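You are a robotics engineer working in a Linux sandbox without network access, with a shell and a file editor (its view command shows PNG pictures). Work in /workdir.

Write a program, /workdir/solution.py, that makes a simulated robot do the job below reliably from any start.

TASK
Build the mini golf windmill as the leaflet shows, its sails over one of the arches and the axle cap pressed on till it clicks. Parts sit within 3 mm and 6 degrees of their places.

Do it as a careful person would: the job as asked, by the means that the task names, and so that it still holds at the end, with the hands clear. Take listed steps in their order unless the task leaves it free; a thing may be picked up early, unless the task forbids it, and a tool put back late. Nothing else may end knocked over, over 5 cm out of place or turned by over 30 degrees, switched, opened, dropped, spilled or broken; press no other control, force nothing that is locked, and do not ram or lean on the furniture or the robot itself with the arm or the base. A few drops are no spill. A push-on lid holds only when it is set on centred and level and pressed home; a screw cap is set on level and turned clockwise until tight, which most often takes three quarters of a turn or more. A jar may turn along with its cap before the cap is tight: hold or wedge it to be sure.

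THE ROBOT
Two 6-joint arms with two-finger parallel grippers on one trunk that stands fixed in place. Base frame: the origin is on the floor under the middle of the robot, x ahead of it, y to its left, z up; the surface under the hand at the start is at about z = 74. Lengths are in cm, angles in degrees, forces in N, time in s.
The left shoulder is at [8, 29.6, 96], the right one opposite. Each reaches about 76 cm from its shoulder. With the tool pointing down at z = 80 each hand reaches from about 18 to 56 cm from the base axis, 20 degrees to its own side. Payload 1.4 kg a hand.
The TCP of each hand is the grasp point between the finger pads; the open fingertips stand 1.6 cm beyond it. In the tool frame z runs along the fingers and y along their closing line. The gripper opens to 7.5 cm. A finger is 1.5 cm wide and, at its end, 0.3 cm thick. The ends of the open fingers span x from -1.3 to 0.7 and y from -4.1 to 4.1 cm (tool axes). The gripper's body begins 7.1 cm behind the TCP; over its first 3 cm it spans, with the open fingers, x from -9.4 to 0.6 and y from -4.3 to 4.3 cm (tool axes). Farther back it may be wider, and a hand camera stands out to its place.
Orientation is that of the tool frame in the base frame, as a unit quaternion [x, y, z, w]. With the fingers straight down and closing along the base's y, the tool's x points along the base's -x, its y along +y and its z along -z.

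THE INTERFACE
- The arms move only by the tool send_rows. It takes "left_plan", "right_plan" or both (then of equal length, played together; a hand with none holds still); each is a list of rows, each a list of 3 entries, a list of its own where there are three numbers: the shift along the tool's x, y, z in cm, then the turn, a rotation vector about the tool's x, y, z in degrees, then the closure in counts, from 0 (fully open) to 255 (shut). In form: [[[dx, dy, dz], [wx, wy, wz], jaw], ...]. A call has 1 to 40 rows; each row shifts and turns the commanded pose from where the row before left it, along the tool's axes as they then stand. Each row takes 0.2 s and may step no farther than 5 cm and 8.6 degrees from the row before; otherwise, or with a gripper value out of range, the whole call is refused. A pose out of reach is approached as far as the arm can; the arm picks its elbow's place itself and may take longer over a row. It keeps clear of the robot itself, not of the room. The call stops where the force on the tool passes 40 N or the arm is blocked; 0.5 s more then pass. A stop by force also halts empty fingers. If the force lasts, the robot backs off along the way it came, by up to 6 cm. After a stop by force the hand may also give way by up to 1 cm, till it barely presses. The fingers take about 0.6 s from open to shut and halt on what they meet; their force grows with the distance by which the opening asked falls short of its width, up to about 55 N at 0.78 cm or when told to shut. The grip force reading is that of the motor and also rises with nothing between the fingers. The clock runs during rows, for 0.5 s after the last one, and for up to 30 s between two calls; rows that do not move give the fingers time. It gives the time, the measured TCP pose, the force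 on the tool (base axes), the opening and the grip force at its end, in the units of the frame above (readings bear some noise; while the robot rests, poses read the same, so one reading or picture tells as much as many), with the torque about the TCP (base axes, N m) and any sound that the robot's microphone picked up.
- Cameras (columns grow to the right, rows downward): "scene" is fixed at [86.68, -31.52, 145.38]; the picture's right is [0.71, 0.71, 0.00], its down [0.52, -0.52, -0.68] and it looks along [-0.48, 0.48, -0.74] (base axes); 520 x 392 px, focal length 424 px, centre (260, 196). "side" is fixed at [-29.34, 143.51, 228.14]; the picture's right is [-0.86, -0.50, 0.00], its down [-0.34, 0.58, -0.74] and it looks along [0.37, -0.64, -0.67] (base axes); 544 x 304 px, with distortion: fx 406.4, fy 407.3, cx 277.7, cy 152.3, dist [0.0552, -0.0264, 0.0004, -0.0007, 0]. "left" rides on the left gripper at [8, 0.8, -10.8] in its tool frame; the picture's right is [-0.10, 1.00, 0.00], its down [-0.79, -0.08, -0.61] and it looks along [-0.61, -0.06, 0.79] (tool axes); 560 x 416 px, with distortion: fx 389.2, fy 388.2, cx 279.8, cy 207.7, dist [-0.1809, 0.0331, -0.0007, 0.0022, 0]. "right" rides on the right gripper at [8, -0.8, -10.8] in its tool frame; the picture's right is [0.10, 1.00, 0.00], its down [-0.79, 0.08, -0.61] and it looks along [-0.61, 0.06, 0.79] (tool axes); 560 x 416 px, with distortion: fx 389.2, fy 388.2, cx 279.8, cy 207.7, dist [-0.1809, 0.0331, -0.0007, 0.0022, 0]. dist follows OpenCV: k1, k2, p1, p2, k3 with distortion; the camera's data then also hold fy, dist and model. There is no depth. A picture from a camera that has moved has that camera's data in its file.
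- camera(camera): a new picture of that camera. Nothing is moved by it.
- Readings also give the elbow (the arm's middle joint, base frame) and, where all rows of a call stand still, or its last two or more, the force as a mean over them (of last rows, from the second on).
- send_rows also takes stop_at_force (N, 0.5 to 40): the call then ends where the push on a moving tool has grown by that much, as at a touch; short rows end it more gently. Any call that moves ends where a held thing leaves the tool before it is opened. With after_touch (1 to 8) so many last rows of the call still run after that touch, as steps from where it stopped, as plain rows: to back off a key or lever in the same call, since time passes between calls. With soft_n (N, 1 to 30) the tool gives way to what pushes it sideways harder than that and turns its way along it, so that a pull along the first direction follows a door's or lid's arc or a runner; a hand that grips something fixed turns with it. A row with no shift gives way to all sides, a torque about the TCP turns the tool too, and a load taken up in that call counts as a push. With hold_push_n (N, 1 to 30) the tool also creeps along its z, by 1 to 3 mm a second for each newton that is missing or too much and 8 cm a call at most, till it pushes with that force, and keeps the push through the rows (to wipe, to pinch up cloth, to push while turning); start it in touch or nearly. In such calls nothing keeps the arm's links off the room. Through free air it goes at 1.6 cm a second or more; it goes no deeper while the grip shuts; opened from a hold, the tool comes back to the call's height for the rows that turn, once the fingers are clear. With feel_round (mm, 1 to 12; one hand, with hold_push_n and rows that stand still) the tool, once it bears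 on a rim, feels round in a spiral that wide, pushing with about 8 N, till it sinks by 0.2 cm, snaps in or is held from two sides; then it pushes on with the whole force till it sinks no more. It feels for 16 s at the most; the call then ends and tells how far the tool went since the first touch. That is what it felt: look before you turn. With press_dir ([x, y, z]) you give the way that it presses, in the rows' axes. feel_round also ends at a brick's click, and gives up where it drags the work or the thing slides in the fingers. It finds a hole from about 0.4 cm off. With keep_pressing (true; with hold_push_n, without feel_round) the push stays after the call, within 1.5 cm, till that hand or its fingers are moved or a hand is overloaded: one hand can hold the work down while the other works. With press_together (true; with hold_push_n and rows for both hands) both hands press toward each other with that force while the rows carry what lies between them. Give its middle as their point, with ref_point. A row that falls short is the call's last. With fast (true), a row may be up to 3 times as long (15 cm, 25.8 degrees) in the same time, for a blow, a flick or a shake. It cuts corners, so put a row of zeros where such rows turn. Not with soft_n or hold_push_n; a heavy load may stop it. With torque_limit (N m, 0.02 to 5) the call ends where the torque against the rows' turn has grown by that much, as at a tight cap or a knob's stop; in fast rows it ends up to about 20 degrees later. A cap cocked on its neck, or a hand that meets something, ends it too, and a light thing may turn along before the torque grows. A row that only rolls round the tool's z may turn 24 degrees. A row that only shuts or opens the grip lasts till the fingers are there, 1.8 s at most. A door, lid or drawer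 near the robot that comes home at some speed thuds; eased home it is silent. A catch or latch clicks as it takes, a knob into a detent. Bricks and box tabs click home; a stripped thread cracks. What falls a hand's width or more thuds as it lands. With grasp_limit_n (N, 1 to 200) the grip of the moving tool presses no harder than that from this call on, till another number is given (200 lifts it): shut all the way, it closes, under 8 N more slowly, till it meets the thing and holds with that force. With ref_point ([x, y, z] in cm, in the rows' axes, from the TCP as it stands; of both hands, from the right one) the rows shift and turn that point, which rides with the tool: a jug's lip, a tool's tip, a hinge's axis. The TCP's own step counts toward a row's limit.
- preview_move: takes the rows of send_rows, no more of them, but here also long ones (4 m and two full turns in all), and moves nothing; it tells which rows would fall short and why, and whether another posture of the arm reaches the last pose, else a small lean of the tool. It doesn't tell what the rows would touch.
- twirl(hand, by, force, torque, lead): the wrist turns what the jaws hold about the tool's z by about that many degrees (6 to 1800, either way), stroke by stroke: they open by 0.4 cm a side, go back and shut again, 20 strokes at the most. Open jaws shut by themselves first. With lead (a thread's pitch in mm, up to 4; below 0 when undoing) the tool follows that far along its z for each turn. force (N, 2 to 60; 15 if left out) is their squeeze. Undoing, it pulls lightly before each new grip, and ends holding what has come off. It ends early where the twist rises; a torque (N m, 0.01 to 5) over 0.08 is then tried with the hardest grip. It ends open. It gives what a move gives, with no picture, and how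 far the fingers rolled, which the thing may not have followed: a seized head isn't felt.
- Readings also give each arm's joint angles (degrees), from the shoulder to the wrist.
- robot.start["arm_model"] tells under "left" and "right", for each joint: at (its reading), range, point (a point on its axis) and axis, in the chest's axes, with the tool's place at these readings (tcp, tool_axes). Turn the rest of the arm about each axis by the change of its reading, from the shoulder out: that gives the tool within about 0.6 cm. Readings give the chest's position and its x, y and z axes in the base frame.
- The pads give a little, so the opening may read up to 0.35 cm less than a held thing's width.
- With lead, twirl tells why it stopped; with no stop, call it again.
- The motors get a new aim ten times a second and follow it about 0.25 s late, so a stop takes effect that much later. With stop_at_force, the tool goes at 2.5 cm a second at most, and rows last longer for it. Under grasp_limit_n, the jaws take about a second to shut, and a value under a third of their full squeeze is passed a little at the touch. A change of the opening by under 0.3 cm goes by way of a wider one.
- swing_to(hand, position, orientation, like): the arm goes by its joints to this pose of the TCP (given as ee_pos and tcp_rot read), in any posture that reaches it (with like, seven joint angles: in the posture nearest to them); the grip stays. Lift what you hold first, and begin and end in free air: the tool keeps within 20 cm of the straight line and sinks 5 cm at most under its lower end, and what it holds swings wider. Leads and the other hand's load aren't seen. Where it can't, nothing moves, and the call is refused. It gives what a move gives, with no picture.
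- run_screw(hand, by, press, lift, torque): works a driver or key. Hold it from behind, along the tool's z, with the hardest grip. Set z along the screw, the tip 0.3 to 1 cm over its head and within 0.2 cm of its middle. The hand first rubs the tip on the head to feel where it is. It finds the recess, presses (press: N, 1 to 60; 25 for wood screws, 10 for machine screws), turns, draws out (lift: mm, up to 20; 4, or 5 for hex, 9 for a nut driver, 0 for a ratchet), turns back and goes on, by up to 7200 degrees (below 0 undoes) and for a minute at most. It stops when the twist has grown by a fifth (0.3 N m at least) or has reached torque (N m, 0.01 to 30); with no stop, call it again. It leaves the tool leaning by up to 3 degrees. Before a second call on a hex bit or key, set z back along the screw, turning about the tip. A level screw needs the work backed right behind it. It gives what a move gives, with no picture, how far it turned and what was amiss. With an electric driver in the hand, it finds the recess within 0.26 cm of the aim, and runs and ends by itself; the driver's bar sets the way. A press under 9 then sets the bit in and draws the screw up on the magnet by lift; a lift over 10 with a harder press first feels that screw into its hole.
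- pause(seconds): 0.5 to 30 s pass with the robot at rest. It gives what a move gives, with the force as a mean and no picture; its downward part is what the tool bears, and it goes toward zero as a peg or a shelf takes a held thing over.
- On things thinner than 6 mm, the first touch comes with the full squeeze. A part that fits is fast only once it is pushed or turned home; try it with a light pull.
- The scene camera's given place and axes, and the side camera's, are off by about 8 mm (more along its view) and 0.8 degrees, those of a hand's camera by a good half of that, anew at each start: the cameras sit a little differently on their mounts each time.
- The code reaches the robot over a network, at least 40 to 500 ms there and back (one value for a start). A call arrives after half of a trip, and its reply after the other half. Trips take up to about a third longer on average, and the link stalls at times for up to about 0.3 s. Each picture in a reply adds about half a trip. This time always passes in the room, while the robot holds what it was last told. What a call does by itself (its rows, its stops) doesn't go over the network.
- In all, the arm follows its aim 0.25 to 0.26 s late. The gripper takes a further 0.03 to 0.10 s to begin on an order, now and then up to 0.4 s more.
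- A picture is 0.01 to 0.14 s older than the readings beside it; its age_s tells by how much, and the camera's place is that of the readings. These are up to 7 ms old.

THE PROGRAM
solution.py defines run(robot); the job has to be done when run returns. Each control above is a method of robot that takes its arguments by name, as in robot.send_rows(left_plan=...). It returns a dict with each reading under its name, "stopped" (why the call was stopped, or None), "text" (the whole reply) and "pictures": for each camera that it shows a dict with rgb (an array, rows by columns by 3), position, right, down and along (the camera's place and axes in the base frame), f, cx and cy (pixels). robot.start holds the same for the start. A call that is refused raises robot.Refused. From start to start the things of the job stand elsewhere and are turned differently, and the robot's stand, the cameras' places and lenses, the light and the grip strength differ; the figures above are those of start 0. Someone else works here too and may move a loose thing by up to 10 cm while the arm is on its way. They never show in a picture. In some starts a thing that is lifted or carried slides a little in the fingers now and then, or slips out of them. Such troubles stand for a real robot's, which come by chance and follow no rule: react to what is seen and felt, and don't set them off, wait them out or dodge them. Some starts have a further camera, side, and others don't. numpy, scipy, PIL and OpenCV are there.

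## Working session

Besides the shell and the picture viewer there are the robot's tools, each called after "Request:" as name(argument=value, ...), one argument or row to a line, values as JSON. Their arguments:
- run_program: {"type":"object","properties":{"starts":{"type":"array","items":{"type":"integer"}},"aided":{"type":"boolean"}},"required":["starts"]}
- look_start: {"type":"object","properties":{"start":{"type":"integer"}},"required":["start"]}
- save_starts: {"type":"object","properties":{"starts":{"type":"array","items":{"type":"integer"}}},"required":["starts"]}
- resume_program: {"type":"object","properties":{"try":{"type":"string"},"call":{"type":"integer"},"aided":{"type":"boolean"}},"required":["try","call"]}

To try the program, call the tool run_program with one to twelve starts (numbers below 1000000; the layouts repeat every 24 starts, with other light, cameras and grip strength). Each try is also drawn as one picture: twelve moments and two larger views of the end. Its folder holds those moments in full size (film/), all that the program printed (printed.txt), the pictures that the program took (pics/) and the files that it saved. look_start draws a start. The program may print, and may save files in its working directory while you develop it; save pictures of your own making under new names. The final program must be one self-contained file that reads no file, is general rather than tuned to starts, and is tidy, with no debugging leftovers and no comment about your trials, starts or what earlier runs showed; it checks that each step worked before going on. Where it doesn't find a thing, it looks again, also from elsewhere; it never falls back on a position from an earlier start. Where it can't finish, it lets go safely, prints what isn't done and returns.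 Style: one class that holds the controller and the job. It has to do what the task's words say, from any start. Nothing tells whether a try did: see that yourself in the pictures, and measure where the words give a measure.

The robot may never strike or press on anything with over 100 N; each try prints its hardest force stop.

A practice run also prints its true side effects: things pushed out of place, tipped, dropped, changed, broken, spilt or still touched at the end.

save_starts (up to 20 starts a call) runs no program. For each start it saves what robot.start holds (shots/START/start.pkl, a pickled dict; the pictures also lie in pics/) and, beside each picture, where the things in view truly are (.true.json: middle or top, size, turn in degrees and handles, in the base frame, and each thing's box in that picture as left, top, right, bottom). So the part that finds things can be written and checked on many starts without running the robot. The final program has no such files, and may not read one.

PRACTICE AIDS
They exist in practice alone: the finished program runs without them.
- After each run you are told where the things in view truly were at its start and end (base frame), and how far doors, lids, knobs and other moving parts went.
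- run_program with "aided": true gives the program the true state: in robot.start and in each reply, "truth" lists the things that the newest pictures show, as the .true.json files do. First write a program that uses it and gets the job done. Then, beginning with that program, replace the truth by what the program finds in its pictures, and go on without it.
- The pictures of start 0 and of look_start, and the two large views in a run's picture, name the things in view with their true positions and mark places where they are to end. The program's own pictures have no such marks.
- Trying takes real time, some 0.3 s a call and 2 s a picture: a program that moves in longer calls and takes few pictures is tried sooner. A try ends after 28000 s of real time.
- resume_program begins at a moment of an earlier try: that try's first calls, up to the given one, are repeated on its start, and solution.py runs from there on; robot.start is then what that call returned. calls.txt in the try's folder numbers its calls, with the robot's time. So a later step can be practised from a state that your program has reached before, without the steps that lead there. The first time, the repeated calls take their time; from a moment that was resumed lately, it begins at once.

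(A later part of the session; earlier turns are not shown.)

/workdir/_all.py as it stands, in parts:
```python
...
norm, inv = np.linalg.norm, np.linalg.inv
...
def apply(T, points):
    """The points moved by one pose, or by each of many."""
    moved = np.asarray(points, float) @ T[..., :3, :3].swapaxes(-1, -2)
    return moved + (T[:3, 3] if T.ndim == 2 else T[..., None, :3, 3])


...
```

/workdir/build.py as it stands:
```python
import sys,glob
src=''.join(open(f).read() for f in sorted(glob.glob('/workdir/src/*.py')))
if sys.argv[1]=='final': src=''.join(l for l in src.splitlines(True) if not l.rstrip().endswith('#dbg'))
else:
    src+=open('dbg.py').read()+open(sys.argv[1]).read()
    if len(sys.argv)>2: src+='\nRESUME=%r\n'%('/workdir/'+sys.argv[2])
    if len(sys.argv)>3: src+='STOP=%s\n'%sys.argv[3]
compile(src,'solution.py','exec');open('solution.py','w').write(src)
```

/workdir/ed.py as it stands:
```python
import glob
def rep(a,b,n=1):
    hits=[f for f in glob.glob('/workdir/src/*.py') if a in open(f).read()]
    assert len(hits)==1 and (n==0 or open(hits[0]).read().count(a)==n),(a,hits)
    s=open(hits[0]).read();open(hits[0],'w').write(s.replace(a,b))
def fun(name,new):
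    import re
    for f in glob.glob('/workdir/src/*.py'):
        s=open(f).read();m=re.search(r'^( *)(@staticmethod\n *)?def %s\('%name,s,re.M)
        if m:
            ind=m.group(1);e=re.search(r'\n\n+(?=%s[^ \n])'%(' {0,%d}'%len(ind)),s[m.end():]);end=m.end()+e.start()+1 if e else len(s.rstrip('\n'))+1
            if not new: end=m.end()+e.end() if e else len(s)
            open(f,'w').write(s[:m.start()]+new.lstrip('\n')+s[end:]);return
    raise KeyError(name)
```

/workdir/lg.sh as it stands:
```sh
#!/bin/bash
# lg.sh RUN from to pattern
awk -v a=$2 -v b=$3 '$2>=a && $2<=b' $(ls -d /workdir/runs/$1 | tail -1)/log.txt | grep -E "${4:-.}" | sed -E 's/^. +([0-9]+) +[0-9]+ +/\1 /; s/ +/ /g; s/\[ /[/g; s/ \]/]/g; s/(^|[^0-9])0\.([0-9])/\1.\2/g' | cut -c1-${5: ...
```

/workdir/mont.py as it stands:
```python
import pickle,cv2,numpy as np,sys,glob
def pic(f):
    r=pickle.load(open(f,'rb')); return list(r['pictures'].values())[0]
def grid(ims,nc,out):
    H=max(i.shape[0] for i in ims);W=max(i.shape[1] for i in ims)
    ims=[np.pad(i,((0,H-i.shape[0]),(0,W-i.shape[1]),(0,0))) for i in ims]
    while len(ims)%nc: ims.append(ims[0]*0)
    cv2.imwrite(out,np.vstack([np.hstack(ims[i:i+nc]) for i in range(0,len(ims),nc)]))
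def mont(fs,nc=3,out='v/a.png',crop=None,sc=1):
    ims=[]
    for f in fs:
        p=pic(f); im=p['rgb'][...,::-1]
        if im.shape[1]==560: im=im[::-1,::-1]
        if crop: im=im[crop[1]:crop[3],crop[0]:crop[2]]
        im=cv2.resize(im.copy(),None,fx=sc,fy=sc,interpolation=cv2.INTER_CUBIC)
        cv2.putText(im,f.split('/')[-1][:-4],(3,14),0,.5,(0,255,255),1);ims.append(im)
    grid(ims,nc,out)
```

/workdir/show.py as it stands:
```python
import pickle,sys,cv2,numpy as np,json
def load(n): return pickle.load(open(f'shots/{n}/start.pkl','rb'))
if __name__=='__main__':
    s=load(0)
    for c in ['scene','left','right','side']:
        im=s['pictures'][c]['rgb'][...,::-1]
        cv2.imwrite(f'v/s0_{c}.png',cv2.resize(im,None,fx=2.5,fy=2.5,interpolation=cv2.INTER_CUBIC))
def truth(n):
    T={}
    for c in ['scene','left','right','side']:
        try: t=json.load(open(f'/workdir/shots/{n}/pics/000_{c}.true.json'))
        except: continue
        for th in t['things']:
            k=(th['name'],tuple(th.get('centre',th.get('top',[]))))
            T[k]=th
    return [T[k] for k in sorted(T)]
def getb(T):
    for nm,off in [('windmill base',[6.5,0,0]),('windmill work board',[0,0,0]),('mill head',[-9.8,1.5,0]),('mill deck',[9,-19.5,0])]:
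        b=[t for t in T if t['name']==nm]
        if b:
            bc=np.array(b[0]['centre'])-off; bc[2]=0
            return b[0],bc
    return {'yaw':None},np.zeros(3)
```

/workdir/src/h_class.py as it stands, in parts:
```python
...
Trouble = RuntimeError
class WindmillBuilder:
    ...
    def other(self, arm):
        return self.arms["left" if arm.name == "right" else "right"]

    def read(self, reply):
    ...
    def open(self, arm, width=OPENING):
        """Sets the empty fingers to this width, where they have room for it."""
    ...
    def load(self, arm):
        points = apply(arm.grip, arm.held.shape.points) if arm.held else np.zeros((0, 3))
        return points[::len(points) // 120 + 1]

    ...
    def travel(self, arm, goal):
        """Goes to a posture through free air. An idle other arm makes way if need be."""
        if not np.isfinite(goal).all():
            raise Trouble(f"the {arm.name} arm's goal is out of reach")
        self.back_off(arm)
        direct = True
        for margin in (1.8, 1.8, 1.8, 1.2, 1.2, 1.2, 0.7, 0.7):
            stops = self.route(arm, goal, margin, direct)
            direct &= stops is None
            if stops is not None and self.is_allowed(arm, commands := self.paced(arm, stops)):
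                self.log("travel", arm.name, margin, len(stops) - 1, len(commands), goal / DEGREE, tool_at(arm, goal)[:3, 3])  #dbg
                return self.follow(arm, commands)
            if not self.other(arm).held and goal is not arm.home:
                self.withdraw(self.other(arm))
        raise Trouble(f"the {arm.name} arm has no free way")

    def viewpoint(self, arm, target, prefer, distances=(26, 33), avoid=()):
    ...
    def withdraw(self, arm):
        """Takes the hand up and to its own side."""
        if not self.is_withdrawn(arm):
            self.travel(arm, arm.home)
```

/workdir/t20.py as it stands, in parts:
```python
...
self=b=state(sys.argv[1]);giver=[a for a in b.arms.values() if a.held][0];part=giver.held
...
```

```bash
cd /workdir; cat src/f_see.py; cat dbg.py m5.py m8.py
```

```text
# ---------------------------------------------------------------- seeing

SCAN_STEP = 0.5  # pixels


def camera_pose(picture):
    return pose(picture["position"], axes_of(picture["right"], picture["down"], picture["along"]))


def make_view(name, picture, cast):
    """A picture with its camera's pose, the covariance of that pose and what screens its sight."""
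    rgb = np.asarray(picture["rgb"], np.float32)
    red, green, blue = np.log(rgb + 12).transpose(2, 0, 1)
    tones = np.dstack([red - green, blue - green, np.log(rgb.mean(2) + 12)]) - cast
    return Record(name=name, size=np.array(rgb.shape[1::-1]), level=np.sqrt(rgb + 20),
                  tones=tones.astype(np.float32), dist=np.array(picture.get("dist", np.zeros(5))),
                  focal=np.array([picture["f"], picture.get("fy", picture["f"])]),
                  centre=np.array([picture["cx"], picture["cy"]]) - 0.5,
                  T=camera_pose(picture), cov=spread(0.9, 0.7), screens=[], clear=None)


def project(view, points):
    x, y, depth = np.moveaxis((points - view.T[:3, 3]) @ view.T[:3, :3], -1, 0)
    x, y = x / np.maximum(depth, 0.01), y / np.maximum(depth, 0.01)
    k1, k2, p1, p2, k3 = view.dist
    r2 = np.minimum(x * x + y * y, 1.5)
    k = 1 + r2 * (k1 + r2 * (k2 + r2 * k3)) + np.clip(2 * p1 * y + 2 * p2 * x, -0.1, 0.1)
    return np.stack([x * k + p2 * r2, y * k + p1 * r2], -1) * view.focal + view.centre


def sample(image, pixels):
    flat = np.clip(pixels, -9, 3000).astype(np.float32).reshape(-1, 2)
    padded = np.resize(flat, (len(flat) // 1000 + 1, 1000, 2))
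    values = cv2.remap(image, padded, None, cv2.INTER_LINEAR)
    return values.reshape(-1, 3)[:len(flat)].reshape(pixels.shape[:-1] + (3,))


def shows(view, pixels):
    u, v = pixels[..., 0], pixels[..., 1]
    return (u > 3) & (v > 3) & (u < view.size[0] - 4) & (v < view.size[1] - 4)


def sees(view, points, bodies):
    """Which of the points are in the picture, hidden neither by the bodies nor by the robot."""
    seen = shows(view, project(view, points))
    for body in bodies:
        back = inv(body.T)
        local, eye = apply(back, points), apply(back, view.T[:3, 3])
        for solid in body.shape.solids:
            seen[seen] = ~hides(solid, local[seen], eye)
    seen[seen] = ~screened(apply(inv(view.T), points[seen]), np.zeros(3), view.screens)
    return seen


def outline_of(shape, T, eye):
    """The edge points of a shape that face the eye, with the colours to expect on both sides."""
    to_eye = unit(apply(inv(T), eye) - shape.points)
    facing = np.einsum("nij,nj->ni", shape.normals, to_eye)
    crease = (facing > 0).all(1)
    i = np.flatnonzero((facing > 0).any(1) & ~(crease & (shape.only_outline | (facing.min(1) < 0.15))))
    sideways = np.cross(shape.tangents[i], to_eye[i])
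    side = np.einsum("nkj,nj->nk", shape.inwards[i], sideways)
    colours = [np.where((facing[i] > 0.1) & (side * sign > 0), shape.colours[i], 0).max(1)
               for sign in (-1, 1)]
    return (apply(T, shape.points[i]), shape.tangents[i] @ T[:3, :3].T, sideways @ T[:3, :3].T,
            np.stack(colours, 1), shape.lengths[i], shape.edge[i])


def find_edges(view, bodies, others, reach):
    """The bodies' edge points that the view should show, and the picture's edges near each."""
    rows = [outline_of(body.shape, body.T, view.T[:3, 3]) for body in bodies]
    columns = [np.concatenate(column) for column in zip(*rows)]
    columns.append(np.repeat(np.arange(len(rows)), [len(row[0]) for row in rows]))
    seen = sees(view, columns[0], bodies + [b for b in others if b not in bodies])
    points, tangents, _, colours, lengths, edge, body = (column[seen] for column in columns)
    pixels = project(view, points)
    slope = np.stack([project(view, points + 1e-3 * e) - pixels for e in EYE], 2) / 1e-3
    along = np.einsum("nij,nj->ni", slope, tangents)
    normal = unit(along) @ [[0, 1], [-1, 0]]
    bins = int(np.ceil(reach / SCAN_STEP)) + 4
    steps = np.arange(-bins, bins + 1) * SCAN_STEP
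    line = pixels[:, None] + steps[:, None] * normal[:, None]
    level, tones = (sum(sample(image, line + k * unit(along)[:, None]) for k in (-1.2, 0, 1.2)) / 3
                    for image in (view.level, view.tones))
    change = ndimage.gaussian_filter1d(level, 1.3, axis=1, order=1) / SCAN_STEP
    grey = change.mean(2, keepdims=True)
    size = np.sqrt(grey[..., 0] ** 2 + 1.5 * ((change - grey) ** 2).sum(2))
    before, here, after = size[:, 3:-5], size[:, 4:-4], size[:, 5:-3]
    peak = (here > before) & (here >= after) & (here > 0.1) & shows(view, line[:, 4:-4])
    strength = peak * here ** 2 / (here ** 2 + 0.2 ** 2)
    for colour, beside in zip(colours.T, (tones[:, :-8], tones[:, 8:])):
        strength = strength * np.minimum(1, 0.05 + 1.6 * likeness(beside, colour[:, None]))
    place = steps[4:-4] + SCAN_STEP / 2 * (before - after) / np.minimum(before - 2 * here + after, -1e-9)
    best = np.argsort(-strength, axis=1)[:, :5]
    strength = np.take_along_axis(strength, best, 1)
    return Record(points=points, pixels=pixels, body=body, edge=edge + 10000 * body,
                  gain=np.einsum("ni,nij->nj", normal, slope), strength=strength,
                  weight=np.minimum(norm(along, axis=1) * lengths / 6, 1.5),
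                  offset=np.where(strength > 0, np.take_along_axis(place, best, 1), 999.0))


def edge_terms(edges, T):
    """Pixels that each edge point moves along its normal for a nudge of the pose T."""
    return np.c_[edges.gain, np.cross(edges.points - T[:3, 3], edges.gain)]


def joined(sets):
    return Record(**{key: np.concatenate([vars(s)[key] for s in sets]) for key in vars(sets[0])},
                  view=np.repeat(np.arange(len(sets)), [len(s.points) for s in sets]))


def match(offset, strength, moved, width):
    """For points moved so far along their normals: the edge that suits each best, and how well."""
    suits = strength / (1 + ((offset - moved[..., None]) / width) ** 2) ** 2
    best = suits.argmax(-1)[..., None]
    return (np.take_along_axis(np.broadcast_to(offset, suits.shape), best, -1)[..., 0],
            np.take_along_axis(suits, best, -1)[..., 0])


def best_nudge(J, edges, mean, cov, tries=200):
    """Searches the whole prior for the nudge that lays most points on edges of the picture."""
    rng = np.random.default_rng(0)
    share = np.minimum(1, edges.weight * 300 / edges.weight.sum()) + 1e-9
    some = rng.random(len(J)) < share
    J, offset, strength = J[some], edges.offset[some], edges.strength[some]
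    weight = (edges.weight / share)[some]
    d, P = np.tile(mean, (tries, 1)), np.tile(cov, (tries, 1, 1))
    chance = weight * strength.max(1) + 1e-9
    for _ in range(12):
        i = rng.choice(len(J), tries, p=chance / chance.sum())
        PJ = np.einsum("hij,hj->hi", P, J[i])
        variance = (PJ * J[i]).sum(1) + 1.0
        miss = offset[i] - (J[i] * d).sum(1)[:, None]
        odds = strength[i] ** 2 * np.exp(-0.5 * miss ** 2 / variance[:, None])
        odds = np.c_[odds, np.full(tries, 0.02)]
        k = (np.log(odds + 1e-30) + rng.gumbel(size=odds.shape)).argmax(1)
        gain = PJ / variance[:, None] * (k < offset.shape[1])[:, None]
        d += gain * miss[np.arange(tries), k % offset.shape[1]][:, None]
        P -= gain[:, :, None] * PJ[:, None]
    d[0] = 0
    info = inv(cov)
    outer = (J[:, :, None] * J[:, None]).reshape(len(J), -1)
    for width, keep in ((4.0, tries // 4), (3.0, tries // 8), (2.0, tries // 8), (2.0, 1)):
        aim, suits = match(offset, strength, d @ J.T, width)
        score = suits @ weight - 0.5 * (((d - mean) @ info) * (d - mean)).sum(1)
        top = np.argsort(-score)[:keep]
        w = suits[top] * weight
        d = np.linalg.solve((w @ outer).reshape(-1, 6, 6) + info,
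                            ((w * aim[top]) @ J + info @ mean)[..., None])[..., 0]
    return d[0]


def lock(thing, views, bodies, others):
    """Moves a view, or a body with its riders, within its covariance to where the edges roughly agree."""
    prior, sign = thing.T, -1 if thing in views else 1
    edges = joined([find_edges(view, bodies, others, 1) for view in views])
    if edges.weight.sum() < 4:
        return
    J = edge_terms(edges, thing.T)
    doubt = np.sqrt(((J @ thing.cov) * J).sum(1))
    doubts = [np.percentile(np.r_[0, doubt[edges.view == i]], 80) for i in range(len(views))]
    for factor, limit in ((2.5, 60), (0.7, 16)):
        if factor * max(doubts) > 3:
            edges = joined([find_edges(view, bodies, others, np.clip(factor * doubt, 3, limit))
                            for view, doubt in zip(views, doubts)])
            if edges.weight.sum() >= 4:
                J = sign * edge_terms(edges, thing.T)
                move = nudge(thing.T, best_nudge(J, edges, gap(prior, thing.T), thing.cov)) @ inv(thing.T)
                for moved in bodies if sign > 0 else views:
                    moved.T = move @ moved.T


def tie_terms(things, part, support):
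    """How a fitted part's distance from the axis of its seat follows the things' nudges, and that
    distance, both in units of its play. A part that is far off is hardly drawn back."""
    seat, points = support.T @ part.seat, apply(part.T, np.outer([0, 0, 1, 1], part.tip))
    sides = seat[:3, [0, 1, 0, 1]].T
    miss = np.sum(sides * (seat[:3, 3] - points), 1)
    J = np.hstack([np.c_[sides, np.cross(points - thing.T[:3, 3], sides)] * ((thing is part) - (thing is support))
                   for thing in things])
    play = np.hypot(0.05, norm(miss))
    return J / play, miss / play


def fit(views, bodies, others=(), seek=(), ties=()):
    """Moves the views and the bodies within their covariances until the bodies' edges lie on those
    in the pictures, and narrows the covariances. The things in `seek` may be many pixels off, and
    `ties` are pairs of a part and the body on whose plug or axle it sits.
    Notes on each thing how much of its edges was to be `expected` and what `share` was found."""
    things = views + bodies
    priors = [thing.T for thing in things]
    for thing in seek:
        if thing in views:
            lock(thing, [thing], [b for b in bodies if b not in seek], bodies + list(others))
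        else:
            lock(thing, views, [thing] + thing.riders, bodies + list(others))
    info = block_diag(*[inv(thing.cov) for thing in things])
    for widths in ((3.0, 2.0, 2.0), (1.5, 1.2, 1.2)):
        edges = joined([find_edges(view, bodies, others, 4) for view in views])
        own = np.c_[edges.view[:, None] == range(len(views)), edges.body[:, None] == range(len(bodies))]
        J = np.hstack([edge_terms(edges, thing.T) * own[:, [i]] * (-1 if i < len(views) else 1)
                       for i, thing in enumerate(things)])
        group = np.unique(edges.edge * len(views) + edges.view, return_inverse=True)[1]
        pull = info @ np.concatenate([gap(prior, thing.T) for prior, thing in zip(priors, things)])
        d, stiffness = np.zeros(len(pull)), info
        for terms, miss in (tie_terms(things, *tie) for tie in ties):
            stiffness, pull = stiffness + terms.T @ terms, pull + miss @ terms
        for width in widths:
            aim, suits = match(edges.offset, edges.strength, J @ d, width)
            # The points of one edge share their error, so a long edge counts less than its length.
            w = suits * edges.weight
            w = w / (0.4 ** 2 + 0.25 ** 2 * np.bincount(group, w)[group])
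            cov = inv(stiffness + (J.T * w) @ J)
            d = cov @ (pull + (w * aim) @ J)
        for thing, step in zip(things, d.reshape(-1, 6)):
            thing.T = nudge(thing.T, step)
    found = edges.weight * (match(edges.offset, edges.strength, J @ d, 1.5)[1] > 0.15)
    for i, thing in enumerate(things):
        thing.cov = cov[6 * i:6 * i + 6, 6 * i:6 * i + 6]
        thing.expected = edges.weight @ own[:, i]
        thing.share = found @ own[:, i] / (thing.expected + 1e-6)


def clearings(view, bodies):
    """For each pixel, how far it is from the nearest edge of these bodies."""
    blank = np.ones(view.size[::-1], np.uint8)
    blank[tuple(find_edges(view, bodies, (), 1).pixels.round().astype(int).T[::-1])] = 0
    return np.dstack([cv2.distanceTransform(blank, cv2.DIST_L2, 3)] * 3)


def resemblance(view, shape, R, spots, margin):
    """How much the picture looks like the shape, turned by R, at each of the spots: 0 to 1. Edges
    that belong to known things count less."""
    scores = np.zeros(len(spots))
    tiles = np.floor(spots[:, :2] / 16) @ [1, 100]
    for tile in np.unique(tiles):
        here = np.flatnonzero(tiles == tile)
        T = pose(spots[here].mean(0), R)
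        points, _, sideways, colours, lengths, _ = outline_of(shape, T, view.T[:3, 3])
        local, eye = apply(inv(T), points), apply(inv(T), view.T[:3, 3])
        weight = lengths * norm(sideways, axis=1)
        for solid in shape.solids:
            weight = weight * ~hides(solid, local, eye)
        count = int(np.clip(weight.sum() / 4, 32, 120))
        i = np.searchsorted(weight.cumsum(), (np.arange(count) + 0.5) / count * weight.sum())
        pairs = (points[i] - T[:3, 3])[:, None] + unit(sideways[i])[:, None] * [[-margin], [margin]]
        pixels = project(view, spots[here, None, None] + pairs)
        tones = sample(view.tones, pixels)
        contrast = (tones[:, :, 0] - tones[:, :, 1]) ** 2 @ [3, 3, 1]
        alike = (likeness(tones, colours[i]) * shows(view, pixels)).prod(2)
        if view.clear is not None:
            half = norm(pixels[:, :, 0] - pixels[:, :, 1], axis=2) / 2 + 0.1
            alike *= np.clip(sample(view.clear, pixels.mean(2))[..., 0] / half, 0.3, 1)
        scores[here] = (alike * contrast / (contrast + 0.05)).mean(1)
    return scores



import pickle as _pk, time as _tm, os as _os, traceback as _tb
np.set_printoptions(precision=2, suppress=True, linewidth=200)
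def dg(d): return np.r_[d[:3], np.degrees(d[3:])]
_L = Record(f=None, t0=_tm.process_time(), n=0, rec=[], truth={}, echo=0, views=[], O=None)
def _log(self, *a, lvl=1, view=None):
    s = " ".join(str(x) for x in a)
    if view is not None:
        _L.views.append((view.call, view.name, view.T, view.cov, np.array(view.screens, np.float32), {b.name: b.T for b in self.known()}, self.casts.get(view.name, 0)))
        s += " #%d" % view.call
    if _L.f: _L.f.write("%d %4d %5.0f %s\n" % (lvl, _L.n, _tm.process_time() - _L.t0, s)); _L.f.flush()
    if lvl <= _L.echo: print(s)
WindmillBuilder.log = _log
_picture = WindmillBuilder.picture
def _pic(self, name):
    v = _picture(self, name); v.call = _L.n; return v
WindmillBuilder.picture = _pic
class _Proxy:
    def __init__(s, r):
        s.r = r; s.start = r.start; s.Refused = r.Refused; _L.rec.append(("start", {}, r.start)); s.note(r.start)
    def note(s, rep):
        for t in rep.get("truth", []):
            _L.truth.setdefault(t["name"], []).append((_L.n, t))
            if t["name"] == "windmill base" and _L.O is None: _L.O = np.array(t["centre"]) - [6.5, 0, 1.5]
    def __getattr__(s, k):
        def f(**kw):
            _L.n += 1
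            try: rep = getattr(s.r, k)(**kw)
            except s.Refused as e:
                _L.rec.append((k, kw, str(e))); raise
            _L.rec.append((k, kw, rep)); s.note(rep)
            for line in rep.get("text", "").split("\n"):
                if k == "send_rows" and not line.startswith(("t:", "left_", "right_", "chest", "left joints", "right joints")): _log(None, "SOUND", line[:300], lvl=0)
            return rep
        return f
def _save(self, tag):
    st = {k: v for k, v in vars(self).items() if k not in ("robot", "views", "reply", "parts", "bodies", "board", "base", "fixed", "stand")}
    fx = {k: Record(T=v.T, cov=v.cov) for k, v in self.fixed.items()}
    _pk.dump((st, fx, {p.name: (p.T, p.cov, p.done, p.lost, getattr(p, 'origin', None)) for p in self.bodies.values()}, _L.O), open("state_%s.pkl" % tag.replace(" ", "_"), "wb"))
    self.log("STATE", tag, "call", _L.n, "t", self.reply["t"])
def _restore(self, path):
    st, fx, ps, _L.O = _pk.load(open(path, "rb"))
    vars(self).update(st); self.fixed = fx
    self.bodies = {body.name: body for body in make_kit()}
    self.stand, self.board, self.base, *self.parts = self.bodies.values()
    for p in self.bodies.values(): p.T, p.cov, p.done, p.lost, p.origin = ps[p.name]
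    for a in self.arms.values():
        if a.held: a.held = self.bodies[a.held.name]
        if not hasattr(a, "lead"): a.lead = np.zeros(6)
WindmillBuilder.save = _save
def _tru(self, part):
    nm = {"base": "windmill base", "plain wall": "plain mill wall", "arched wall": "arched mill wall", "deck": "mill deck", "tube": "tower tube", "head": "mill head", "spacer": "cork spacer", "sails": "sail cross", "cap": "yellow axle cap"}[part.kind]
    L = [t for n, t in _L.truth.get(nm, []) if n == _L.truth[nm][-1][0]]
    if not L or part.T is None or _L.O is None: return ""
    P = part.shape.points; c = apply(part.T, (P.min(0) + P.max(0)) / 2)
    t = min(L, key=lambda t: norm(t["centre"] - _L.O - c))
    return "est-true %s true %s tilt %s yaw %s" % (c - (t["centre"] - _L.O), t["centre"] - _L.O, t["tilt"], t["yaw"])
WindmillBuilder.tru = _tru
def run(robot):
    _L.f = open("log.txt", "w"); _L.n = 0; _L.rec = []; _L.views = []; _L.truth = {}; _L.O = None; _L.t0 = _tm.process_time()
    try:
        if RESUME:
            b = WindmillBuilder.__new__(WindmillBuilder); b.robot = _Proxy(robot); b.reply = robot.start; _restore(b, RESUME)
        else: b = WindmillBuilder(_Proxy(robot))
        main(b)
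    except Exception:
        s = _tb.format_exc(); print(s[-1200:]); _L.f.write(s)
    finally:
        _pk.dump((_L.rec, _L.views), open("rec.pkl", "wb")); _L.f.close()
RESUME = None
def main(b):
    if RESUME: WindmillBuilder.survey = lambda self: None
    if STOP: b.parts = b.parts[:STOP]
    b.build()
    print("t", b.reply["t"], "cpu %.0f" % (_tm.process_time() - _L.t0))
STOP = 0
def main(b):
    import random
    rnd = random.Random(int(abs(b.reply["left_ee_pos"][0] * 1000 + b.reply["right_ee_pos"][1] * 77777)) + SEED)
    todo = list(NAMES or rnd.sample([p.name for p in b.parts], COUNT))
    follow, rows = WindmillBuilder.follow, WindmillBuilder.rows
    def opened(arm, commands):
        r, aim = rows(arm, commands)
        for row in r[-2:]: row[2] = int(255 * (1 - (arm.width + 1) / 7.5))
        return r, aim
    def dropping(self, arm, commands):
        if arm.held and arm.held.name in todo and sys._getframe(2).f_code.co_name == "carry":
            todo.remove(arm.held.name); k = min(40, max(3, int(len(commands) * rnd.uniform(.15, 1))))
            WindmillBuilder.rows = staticmethod(opened)
            try: self.send(arm, commands[:k])
            finally: WindmillBuilder.rows = staticmethod(rows)
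            self.log("DROP", arm.held.name, arm.held.T[:3, 3], lvl=0)
            self.grip(arm, arm.width + .5); self.grip(arm, 0); arm.in_step = False
            raise Trouble("dropped")
        return follow(self, arm, commands)
    WindmillBuilder.follow = dropping
    if RESUME: WindmillBuilder.survey = lambda self: None
    if STOP: b.parts = b.parts[:STOP]
    b.build()
    print("t", b.reply["t"], "cpu %.0f" % (_tm.process_time() - _L.t0))
import sys
STOP = 0; SEED = 1; COUNT = 4; NAMES = None
```

```bash
cd /workdir; python3 build.py m5.py runs/040_start162/state_cap_done.pkl
```

```text
(no output)
```

Request:
resume_program(
  try="040_start162",
  call=932,
)

```text
start 162: the program ran to its end; ended at 914 s after 29 calls; force stops 0; side effects: none; picture: runs/041_start162/film.png
truly, at the start (base frame, cm): plain mill wall middle [47.0, 32.0, 80.0], turned 0.0 degrees; arched mill wall middle [28.5, 29.0, 78.7], turned -90.0 degrees; plain mill wall middle [47.0, 26.0, 80.0], turned 0.0 degrees; arched mill wall middle [34.5, 29.0, 78.7], turned -90.0 degrees; mill deck middle [48.0, -10.5, 76.0], turned -90.0 degrees; tower tube middle [33.7, 3.7, 79.1], turned 84.0 degrees; mill head middle [29.2, 10.5, 78.9], turned -90.0 degrees; cork spacer middle [20.7, 10.8, 74.8], turned -109.0 degrees; sail cross middle [32.5, -10.0, 75.5], turned -90.0 degrees; yellow axle cap middle [21.2, -3.6, 74.6], turned 30.0 degrees; windmill work board middle [39.0, 9.0, 75.5], turned -90.0 degrees; windmill base middle [45.5, 9.0, 75.5], turned -90.0 degrees; green long-sleeved shirt middle [38.1, 50.1, 76.6], its own corners (two of the hem, then the upper outer ends) [[33.5, 49.5, 74.3], [33.0, 53.9, 74.1], [40.6, 56.2, 75.6], [46.0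, 46.5, 74.4]], the middle of its top edge [41.4, 59.9, 74.2], 17% lying open; red t-shirt middle [35.2, -33.0, 76.2], its own corners (two of the hem, then the upper outer ends) [[30.1, -35.4, 74.3], [35.6, -32.4, 74.2], [38.4, -39.2, 74.1], [30.8, -21.5, 74.1]], the middle of its top edge [39.7, -29.5, 74.2], 22% lying open; windmill leaflet middle [67.8, 12.2, 87.3], turned -88.0 degrees
truly, at the end (base frame, cm): plain mill wall middle [45.6, 12.8, 80.2], turned 0.0 degrees; arched mill wall middle [42.3, 9.0, 80.1], turned -90.0 degrees; plain mill wall middle [45.6, 5.2, 80.2], turned 0.0 degrees; arched mill wall middle [48.7, 9.0, 80.1], turned -90.0 degrees; mill deck middle [45.7, 9.0, 85.3], turned -90.0 degrees; tower tube middle [45.7, 9.0, 89.0], turned 132.0 degrees; mill head middle [43.4, 9.0, 95.3], turned -91.0 degrees; cork spacer middle [42.4, 9.0, 95.4], turned -91.0 degrees; sail cross middle [40.7, 9.0, 95.4], turned 90.0 degrees; yellow axle cap middle [39.0, 9.0, 95.5], turned -91.0 degrees; windmill base middle [45.5, 9.0, 75.5], turned -90.0 degrees; windmill leaflet middle [67.8, 12.2, 87.3], turned -88.0 degrees; windmill work board middle [39.0, 9.0, 75.5], turned -90.0 degrees; red t-shirt middle [35.2, -33.0, 76.2], its own corners (two of the hem, then the upper outer ends) [[30.1, -35.4, 74.3], [35.6, -32.4, 74.2], [38.4, -39.2, 74.1], [30.8, -21.5, 74.1]], the middle of its top edge [39.7, -29.5, 74.2], 22% lying open; folded t-shirt middle [61.1, -30.0, 77.1], turned -89.0 degrees; folded t-shirt middle [61.0, -30.9, 75.0], turned -91.0 degrees
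Setback: the left arm has no free way
Setback: the left arm has no free way
Setback: the left arm has no free way
Setback: the right arm fell short
The windmill is built.
t 913.9 cpu 2
```

```bash
cd /workdir; ./lg.sh 041_start162 0 99 '.' 260 | grep -v "inspect"; cat dev.py
```

```text
1 PREVIEW left hand would fall short: row 12, 13, 14, 15, 16, 17, 18, 19, 21 (row 12: joint 4 at its end (1 is at the shoulder); short by .5 cm and 3.0 degrees; no clear posture reaches the last pose from here; it does with the tool turned by [7.0, -29.0, -3.0
2 PREVIEW left hand would fall short: row 13, 14, 15, 16, 17, 18, 19, 21, 22, 24 (row 13: joint 4 at its end (1 is at the shoulder); short by .4 cm and 3.0 degrees; no clear posture reaches the last pose from here; it does with the tool turned by [7.0, -29.0, 
3 PREVIEW left hand would fall short: row 12, 13, 14, 15, 16, 17, 18, 19, 21, 23 (row 12: joint 4 at its end (1 is at the shoulder); short by .4 cm and 3.0 degrees; no clear posture reaches the last pose from here; it does with the tool turned by [7.0, -29.0, 
4 PREVIEW left hand would fall short: row 15, 16, 17, 18, 19, 20, 21, 22, 24 (row 15: joint 4 at its end (1 is at the shoulder); short by .6 cm and 5.0 degrees; no clear posture reaches the last pose from here; it does with the tool turned by [7.0, -29.0, -3.0
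5 PREVIEW left hand would fall short: row 10, 12, 14, 15, 16, 17, 19, 21, 23 (row 10: joint 4 at its end (1 is at the shoulder); short by .4 cm and 2.0 degrees; no clear posture reaches the last pose from here; it does with the tool turned by [7.0, -29.0, -3.0
6 PREVIEW left hand would fall short: row 13, 14, 15, 16, 17, 18, 19, 21, 22, 24 (row 13: joint 4 at its end (1 is at the shoulder); short by 1.0 cm and 6.0 degrees; no clear posture reaches the last pose from here; it does with the tool turned by [7.0, -29.0,
7 PREVIEW left hand would fall short: row 11, 13, 15, 16, 17, 18, 19, 21, 22, 24 (row 11: joint 4 at its end (1 is at the shoulder); short by .5 cm and 4.0 degrees; no clear posture reaches the last pose from here; it does with the tool turned by [7.0, -29.0, 
8 PREVIEW left hand would fall short: row 14, 17, 18, 19, 20, 21, 22 (row 14: joint 4 at its end (1 is at the shoulder); short by .4 cm and 3.0 degrees; no clear posture reaches the last pose from here; it does with the tool turned by [7.0, -29.0, -3.0] degree
8 TROUBLE the left arm has no free way
8 STATE trouble 8 call 8 t 902.1
9 PREVIEW left hand would fall short: row 12, 13, 14, 15, 16, 17, 18, 19, 21 (row 12: joint 4 at its end (1 is at the shoulder); short by .5 cm and 3.0 degrees; no clear posture reaches the last pose from here; it does with the tool turned by [7.0, -29.0, -3.0
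10 PREVIEW left hand would fall short: row 14, 15, 16, 17, 18, 19, 20, 21, 22, 24 (row 14: joint 4 at its end (1 is at the shoulder); short by .4 cm and 3.0 degrees; no clear posture reaches the last pose from here; it does with the tool turned by [7.0, -29.0,
11 PREVIEW left hand would fall short: row 14, 15, 16, 17, 18, 19, 20, 21, 23 (row 14: joint 4 at its end (1 is at the shoulder); short by .7 cm and 6.0 degrees; no clear posture reaches the last pose from here; it does with the tool turned by [7.0, -29.0, -3.
12 PREVIEW left hand would fall short: row 12, 13, 14, 15, 17, 19, 20, 21, 23 (row 12: joint 4 at its end (1 is at the shoulder); short by .8 cm and 6.0 degrees; no clear posture reaches the last pose from here; it does with the tool turned by [7.0, -29.0, -3.
13 PREVIEW left hand would fall short: row 12, 13, 14, 16, 18, 19, 20, 21, 23 (row 12: joint 4 at its end (1 is at the shoulder); short by .5 cm and 3.0 degrees; no clear posture reaches the last pose from here; it does with the tool turned by [7.0, -29.0, -3.
14 PREVIEW left hand would fall short: row 13, 14, 15, 16, 17, 18, 19, 21, 23 (row 13: joint 4 at its end (1 is at the shoulder); short by .5 cm and 3.0 degrees; no clear posture reaches the last pose from here; it does with the tool turned by [7.0, -29.0, -3.
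15 PREVIEW left hand would fall short: row 16, 17, 18, 19, 20, 21, 22, 23 (row 16: joint 4 at its end (1 is at the shoulder); short by .9 cm and 6.0 degrees; no clear posture reaches the last pose from here; it does with the tool turned by [7.0, -29.0, -3.0] d
16 PREVIEW left hand would fall short: row 14, 15, 16, 17, 18, 19, 20, 21, 23 (row 14: joint 4 at its end (1 is at the shoulder); short by .4 cm and 3.0 degrees; no clear posture reaches the last pose from here; it does with the tool turned by [7.0, -29.0, -3.
16 TROUBLE the left arm has no free way
16 STATE trouble 16 call 16 t 902.1
17 PREVIEW left hand would fall short: row 12, 13, 14, 15, 16, 17, 18, 19, 21 (row 12: joint 4 at its end (1 is at the shoulder); short by .5 cm and 3.0 degrees; no clear posture reaches the last pose from here; it does with the tool turned by [7.0, -29.0, -3.
18 PREVIEW left hand would fall short: row 14, 15, 16, 17, 18, 19, 20, 21, 22, 24 (row 14: joint 4 at its end (1 is at the shoulder); short by .4 cm and 3.0 degrees; no clear posture reaches the last pose from here; it does with the tool turned by [7.0, -29.0,
19 PREVIEW left hand would fall short: row 14, 15, 16, 19, 21, 22, 23, 25 (row 14: joint 4 at its end (1 is at the shoulder); short by .4 cm and 3.0 degrees; no clear posture reaches the last pose from here; it does with the tool turned by [7.0, -29.0, -3.0] d
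20 PREVIEW left hand would fall short: row 12, 13, 14, 15, 19, 21, 23 (row 12: joint 4 at its end (1 is at the shoulder); short by .7 cm and 5.0 degrees; no clear posture reaches the last pose from here; it does with the tool turned by [7.0, -29.0, -3.0] degre
21 PREVIEW left hand would fall short: row 13, 14, 15, 16, 17, 18, 19, 21, 22, 24 (row 13: joint 4 at its end (1 is at the shoulder); short by .4 cm and 3.0 degrees; no clear posture reaches the last pose from here; it does with the tool turned by [7.0, -29.0,
22 PREVIEW left hand would fall short: row 13, 14, 15, 16, 17, 19, 21, 22, 23 (row 13: joint 4 at its end (1 is at the shoulder); short by .8 cm and 5.0 degrees; no clear posture reaches the last pose from here; it does with the tool turned by [7.0, -29.0, -3.
23 PREVIEW left hand would fall short: row 9, 10, 11, 13, 15, 17, 19, 21, 23 (row 9: joint 4 at its end (1 is at the shoulder); short by .6 cm and 4.0 degrees; no clear posture reaches the last pose from here; it does with the tool turned by [7.0, -29.0, -3.0]
24 PREVIEW left hand would fall short: row 11, 12, 16, 17, 18, 19, 21, 23 (row 11: joint 4 at its end (1 is at the shoulder); short by .9 cm and 6.0 degrees; no clear posture reaches the last pose from here; it does with the tool turned by [7.0, -29.0, -3.0] d
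24 TROUBLE the left arm has no free way
24 STATE trouble 24 call 24 t 902.1
25 travel right 1.8 2 24 [-10. -5. 100. 62. 0. 0.] [-3.42 -44.01 28.54]
26 send right 24 lag [14.14 7.21 -38.68 34.96 19.92 -1.58] F [-2. 1.6 -.8] w 3.92 None
27 TROUBLE the right arm fell short
27 STATE trouble 27 call 27 t 911.9
28 travel right 1.8 1 7 [-10. -5. 100. 62. 0. 0.] [-3.42 -44.01 28.54]
29 send right 7 lag [-.16 .19 -.47 1.42 .54 -.69] F [-2.8 .3 -1.5] w 3.92 None
import pickle,glob,time,sys,os
_s=''.join(open(f).read() for f in sorted(glob.glob('/workdir/src/*.py')));open('/workdir/_all.py','w').write(_s);exec(compile(_s,'/workdir/_all.py','exec'))
from mont import grid,pic
from show import load,truth,getb
np.set_printoptions(precision=2,suppress=True,linewidth=170)
def rgb_of(v): return np.clip(v.level**2-20,0,255)
def draw(v,bodies,sc=2,crop=None,others=(),gain=1.,pad=12):
    im=cv2.resize(np.clip(rgb_of(v)[...,::-1]*gain,0,255).astype(np.uint8),None,fx=sc,fy=sc,interpolation=cv2.INTER_CUBIC)
    e=find_edges(v,list(bodies),others,3); a,s=match(e.offset,e.strength,np.zeros(len(e.points)),1.5)
    for p,k in zip(e.pixels,s):
        cv2.circle(im,tuple((((p+.5)*sc-.5)*16).astype(int)),14 if sc>1.2 else 8,(0,255,0) if k>.15 else (255,0,255),-1,cv2.LINE_AA,4)
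    if isinstance(crop,str):
        if len(e.pixels): lo=np.maximum(e.pixels.min(0)-pad,0);hi=e.pixels.max(0)+pad; crop=[*lo,*hi]
        else: crop=None
    if crop is not None: c=np.maximum(np.array(crop)*sc,0).astype(int); im=im[c[1]:c[3],c[0]:c[2]]
    return im[::-1,::-1].copy() if v.size[0]==560 else im
def around(v,p,r):
    c=project(v,np.array(p,float));k=r*v.focal[0]/norm(p-v.T[:3,3]);return [*(c-k),*(c+k)],k
def zoom(v,bodies,p,r,size=400,**kw):
    cr,k=around(v,np.array(p,float),r);im=draw(v,bodies,min(size/2/k,8),cr,**kw)
    return im if im.size else np.zeros((10,10,3),np.uint8)
def rectify(v,o,u,w,ur,wr,res=40):
    a=np.arange(ur[0],ur[1],1/res);b=np.arange(wr[1],wr[0],-1/res)
    P=np.array(o,float)+a[None,:,None]*u+b[:,None,None]*w
    im=np.clip(sample(rgb_of(v),project(v,P))*1.4,0,255).astype(np.uint8)[...,::-1].copy()
    for i in range(int(np.ceil(ur[0])),int(ur[1])+1):
        for j in range(int(np.ceil(wr[0])),int(wr[1])+1):
            cv2.circle(im,(round((i-ur[0])*res),round((wr[1]-j)*res)),3 if i==0 and j==0 else 1,(255,255,0),-1)
    return im
def dg(d): return np.r_[d[:3],np.degrees(d[3:])]
exec(open('/workdir/dbg.py').read())
class Still:
    Refused=ValueError
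    def __init__(s,st): s.start=st
    def camera(s,camera): return s.start
class Replay:
    Refused=ValueError
    def __init__(s,rec): s.rec=rec;s.start=rec[0][2];s.i=0
    def __getattr__(s,k):
        def f(**kw):
            s.i+=1;_L.n=s.i;r=s.rec[s.i];assert r[0]==k,(s.i,r[0],k)
            if isinstance(r[2],str): raise s.Refused(r[2])
            return r[2]
        return f
def rundir(r): return sorted(glob.glob('/workdir/runs/%s'%r))[-1]
def loadrun(r): return pickle.load(open(rundir(r)+'/rec.pkl','rb'))
KIND={p.name:p.kind for p in make_kit()};KIND['board']='board'
def getview(R,call):
    c,name,T,cov,scr,B,cast=[v for v in R[1] if v[0]==call][-1]
    v=make_view(name,R[0][call][2]['pictures'][name],cast);v.T,v.cov,v.screens,v.call=T,cov,list(scr.astype(float)),call
    return v,[make_body(k,KIND[k],T) for k,T in B.items()]
def state(path):
    b=WindmillBuilder.__new__(WindmillBuilder);_restore(b,glob.glob('/workdir/runs/'+path)[0]);return b
```

```bash
cd /workdir; python3 - <<'E'
from ed import *
rep('''                self.withdraw(self.other(arm))
        raise Trouble(f"the {arm.name} arm has no free way")''','''                self.withdraw(self.other(arm))
        arm.in_step = False
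        raise Trouble(f"the {arm.name} arm has no free way")''')
E
grep "STATE sails done" runs/040_start162/log.txt; python3 build.py m5.py runs/040_start162/state_sails_done.pkl
```

```text
1  842    55 STATE sails done call 842 t 806.1
```

Request:
resume_program(
  try="040_start162",
  call=842,
)

```text
start 162: the program ran to its end; ended at 939 s after 110 calls; force stops 0; side effects: none; picture: runs/042_start162/film.png
truly, at the start (base frame, cm): plain mill wall middle [47.0, 32.0, 80.0], turned 0.0 degrees; arched mill wall middle [28.5, 29.0, 78.7], turned -90.0 degrees; plain mill wall middle [47.0, 26.0, 80.0], turned 0.0 degrees; arched mill wall middle [34.5, 29.0, 78.7], turned -90.0 degrees; mill deck middle [48.0, -10.5, 76.0], turned -90.0 degrees; tower tube middle [33.7, 3.7, 79.1], turned 84.0 degrees; mill head middle [29.2, 10.5, 78.9], turned -90.0 degrees; cork spacer middle [20.7, 10.8, 74.8], turned -109.0 degrees; sail cross middle [32.5, -10.0, 75.5], turned -90.0 degrees; yellow axle cap middle [21.2, -3.6, 74.6], turned 30.0 degrees; windmill work board middle [39.0, 9.0, 75.5], turned -90.0 degrees; windmill base middle [45.5, 9.0, 75.5], turned -90.0 degrees; green long-sleeved shirt middle [38.1, 50.1, 76.6], its own corners (two of the hem, then the upper outer ends) [[33.5, 49.5, 74.3], [33.0, 53.9, 74.1], [40.6, 56.2, 75.6], [46.0, 46.5, 74.4]], the middle of its top edge [41.4, 59.9, 74.2], 17% lying open; red t-shirt middle [35.2, -33.0, 76.2], its own corners (two of the hem, then the upper outer ends) [[30.1, -35.4, 74.3], [35.6, -32.4, 74.2], [38.4, -39.2, 74.1], [30.8, -21.5, 74.1]], the middle of its top edge [39.7, -29.5, 74.2], 22% lying open; windmill leaflet middle [67.8, 12.2, 87.3], turned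 -88.0 degrees
truly, at the end (base frame, cm): plain mill wall middle [45.6, 12.8, 80.2], turned 0.0 degrees; arched mill wall middle [42.4, 9.0, 80.1], turned -90.0 degrees; plain mill wall middle [45.6, 5.2, 80.2], turned 0.0 degrees; arched mill wall middle [48.7, 9.0, 80.1], turned -90.0 degrees; mill deck middle [45.7, 9.0, 85.3], turned -90.0 degrees; tower tube middle [45.7, 9.0, 89.0], turned 132.0 degrees; mill head middle [43.5, 9.0, 95.3], turned -91.0 degrees; cork spacer middle [42.5, 9.1, 95.4], turned -91.0 degrees; sail cross middle [40.7, 9.1, 95.4], turned 90.0 degrees; yellow axle cap middle [39.0, 9.1, 95.5], turned -91.0 degrees; red t-shirt middle [35.2, -33.0, 76.2], its own corners (two of the hem, then the upper outer ends) [[30.1, -35.4, 74.3], [35.6, -32.4, 74.2], [38.4, -39.2, 74.1], [30.8, -21.5, 74.1]], the middle of its top edge [39.7, -29.5, 74.2], 22% lying open; green long-sleeved shirt middle [38.1, 50.1, 76.6], its own corners (two of the hem, then the upper outer ends) [[33.5, 49.5, 74.3], [33.0, 53.9, 74.1], [40.6, 56.2, 75.6], [46.0, 46.5, 74.4]], the middle of its top edge [41.4, 59.9, 74.2], 17% lying open; windmill work board middle [39.0, 9.0, 75.5], turned -90.0 degrees; folded t-shirt middle [61.1, -30.0, 77.1], turned -89.0 degrees; folded t-shirt middle [61.0, -30.9, 75.0], turned -91.0 degrees; windmill base middle [45.5, 9.0, 75.5], turned -90.0 degrees
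SOUND heard: snap
SKEW 1.1
The windmill is built.
t 938.9 cpu 6
```

```bash
cd /workdir; ./lg.sh 042_start162 80 199 'travel|SKEW|sits|TROUBLE|send left 2' 160; python3 build.py m5.py
```

```text
80 send left 2 lag [-.37 -.09 .68 3.71 2.3 -.9] F [1.8 1.4 -.5] w .0 None
81 send left 2 lag [-.38 .2 .17 5.5 2.66 -.93] F [3.6 3.1 .7] w .0 None
82 send left 2 lag [-.45 .04 .65 5.73 3.05 -1.01] F [5.5 1.9 1.3] w .0 None
83 send left 2 lag [-.46 .12 .42 6.88 3.38 -1.08] F [10.9 2.9 4.8] w .0 None
91 sits cap .91/43 [-.12 .08 3.87] skew .9 
92 travel right 1.8 2 27 [-10. -5. 100. 62. 0. 0.] [-3.42 -44.01 28.53]
94 travel left 1.8 2 21 [10. -5. 100. 62. 0. 0.] [-3.56 26.14 28.53]
95 send left 21 lag [.01 -.42 .31 .21 -.48 -.91] F [1.9 .2 1.9] w .0 None
96 send left 2 lag [-.11 -.15 -.02 .16 -.31 -.59] F [2.8 .2 1.4] w 7.48 None
97 travel left 1.8 2 17 [-40.39 12.51 83.06 68.96 -10.11 -106.76] [-2.9 -6.19 28.27]
101 travel left 1.8 1 14 [-44.55 1.77 103.92 55.49 -17.33 -37.99] [-8.01 -.2 23.71]
105 travel left 1.8 1 21 [-34.62 -15.88 120.95 43.6 -11.2 80.16] [-3. 9.35 27.09]
106 send left 21 lag [.14 -.3 .03 -.4 .62 1.22] F [-.3 -.5 -.5] w 7.48 None
108 SKEW 1.1
109 travel left 1.8 1 23 [10. -5. 100. 62. 0. 0.] [-3.55 26.14 28.53]
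110 send left 23 lag [.14 .07 -.1 .6 .44 -.85] F [-2.4 -1.1 -2.5] w 7.48 None
```

```bash
cd /workdir; for k in deck tube head cap; do echo $k; grep -h "RESULT $k" runs/0[23]*/log.txt | grep "true" | sed -E 's/.* true \[([^]]*)\].*/\1/' | awk '{printf "%s,%s  ", $1,$2}'; echo; done; for r in runs/040_*; do grep -h "measure spacer" $r/log.txt | head -1 | sed 's/.* on / /' | tr '\n' ' '; grep -h "measure sails" $r/log.txt | head -1 | sed 's/.* on / /'| tr '\n' ' '; grep -h "measure cap" $r/log.txt | head -1 | sed 's/.* on / /'| tr '\n' ' '; python3 - $r <<'E'
import pickle,sys,numpy as np
np.set_printoptions(precision=2,suppress=True)
R=pickle.load(open(sys.argv[1]+'/rec.pkl','rb'));B=R[1][-1][5]
print([ (np.linalg.inv(B['base'])@B[k])[:2,3] for k in ('first plain wall','deck','head','cap')])
E
done
```

```text
deck
6.5,0.1  6.6,0.  6.5,-0.1  6.6,0.  6.6,0.  
tube
6.5,0.1  6.7,0.  6.7,0.1  6.4,0.  
head
4.2,0.1  4.4,0.  4.4,0.1  
cap
-0.1,-0.1  -0.1,0.  
 [ 6.76  0.04 19.52]   [ 6.8  -0.03 19.51]   [ 6.77 -0.01 19.53]  [array([ 0.24, -3.86]), array([ 0.1, -0. ]), array([ 0.3 , -0.05]), array([-5.81, -0.03])]
 [ 6.76  0.15 19.61]   [ 6.82  0.1  19.57]   [ 6.76  0.14 19.64]  [array([ 0.05, -3.72]), array([0.11, 0.09]), array([0.27, 0.05]), array([-5.78,  0.14])]
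 [ 6.75  0.04 19.51]   [ 6.73  0.06 19.57]   [ 6.76  0.04 19.55]  [array([ 0.1 , -3.73]), array([0.11, 0.07]), array([ 0.27, -0.  ]), array([-5.83, -0.06])]
 [ 6.66  0.03 19.5 ]   [ 6.61 -0.   19.52]   [ 6.66 -0.04 19.53]  [array([ 0.16, -3.91]), array([ 0.06, -0.09]), array([ 0.11, -0.14]), array([-5.99,  0.03])]
 [ 6.73  0.1  19.5 ]   [ 6.75  0.   19.55]   [ 6.71 -0.06 19.57]  [array([ 0.03, -3.89]), array([0.13, 0.03]), array([0.35, 0.03]), array([-5.71,  0.15])]
 [ 6.78  0.15 19.46]   [ 6.77  0.1  19.49]   [ 6.73  0.09 19.49]  [array([-0.05, -3.75]), array([0.13, 0.02]), array([ 0.19, -0.02]), array([-5.88,  0.2 ])]
 [ 6.76  0.02 19.53]   [ 6.78 -0.   19.57]   [ 6.75  0.04 19.53]  [array([ 0.12, -3.83]), array([ 0.18, -0.02]), array([ 0.35, -0.05]), array([-5.76, -0.09])]
 [ 6.74  0.12 19.52]   [ 6.76  0.12 19.52]   [ 6.75  0.06 19.54]  [array([ 0.22, -3.68]), array([0.11, 0.08]), array([0.33, 0.09]), array([-5.72,  0.2 ])]
```

```bash
cd /workdir; cat > t45.py <<'E'
exec(open('dev.py').read())
for r in sorted(glob.glob('runs/'+sys.argv[1])):
    out=[]
    for st in sys.argv[2:] or ('second_arched_wall_done','deck_done','tube','tube_done','head','head_done','sails','cap_done'):
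        f=r+'/state_%s.pkl'%st
        if not os.path.exists(f): continue
        P=pickle.load(open(f,'rb'))[2];B=inv(P['base'][0]);s=''
        for k,pts in (('first plain wall',[7.5]),('second plain wall',[7.5]),('deck',[0]),('tube',[-4.5,4.5]),('head',[2])):
            if P[k][2] and (not 'plain' in k or st[:4] in('seco','deck','cap_')): s+=' '+k[0]+':'+'/'.join('%d'%round(100*apply(B@P[k][0],z*Z)[0]) for z in pts)
        out.append(s)
    print(r[-3:],' |'.join(out))
E
python3 t45.py '040*'
```

```text
149  f:-3 s:1 | f:-14 s:-15 d:-10 | d:-5 | d:14 t:19/18 | d:14 t:15/16 | d:14 t:21/22 h:28 | d:28 t:27/35 h:36 | f:8 s:7 d:12 t:21/31 h:28
153  f:-3 s:2 | f:1 s:-2 d:6 | d:8 | d:19 t:23/24 | d:5 t:6/6 | d:18 t:22/25 h:30 | d:19 t:19/28 h:28 | f:9 s:0 d:7 t:18/28 h:30
156  f:-7 s:-4 | f:-4 s:-5 d:4 | d:4 | d:13 t:18/18 | d:7 t:8/10 | d:13 t:18/19 h:23 | d:14 t:14/21 h:21 | f:18 s:7 d:22 t:32/39 h:41
161  f:-3 s:-2 | f:-13 s:-18 d:-23 | d:-14 | d:-2 t:4/-1 | d:-4 t:-1/-4 | d:-1 t:5/11 h:15 | d:0 t:0/1 h:0 | f:12 s:11 d:10 t:17/18 h:14
162  f:-2 s:2 | f:8 s:-4 d:6 | d:8 | d:14 t:15/15 | d:8 t:7/9 | d:13 t:15/20 h:26 | d:17 t:16/25 h:26 | f:16 s:5 d:20 t:26/51 h:55
163  f:3 s:-2 | f:0 s:-5 d:3 | d:3 | d:13 t:17/15 | d:4 t:4/5 | d:14 t:20/24 h:29 | d:17 t:18/29 h:29 | f:14 s:13 d:24 t:24/29 h:25
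164  f:-3 s:-1 | f:0 s:-3 d:6 | d:9 | d:10 t:16/13 | d:4 t:6/5 | d:17 t:19/22 h:30 | d:19 t:20/31 h:31 | f:4 s:6 d:11 t:14/28 h:34
166  f:2 s:-5 | f:6 s:-7 d:2 | d:6 | d:14 t:17/16 | d:-2 t:-1/0 | d:12 t:16/20 h:26 | d:30 t:29/39 h:39 | f:37 s:17 d:26 t:31/41 h:45
```

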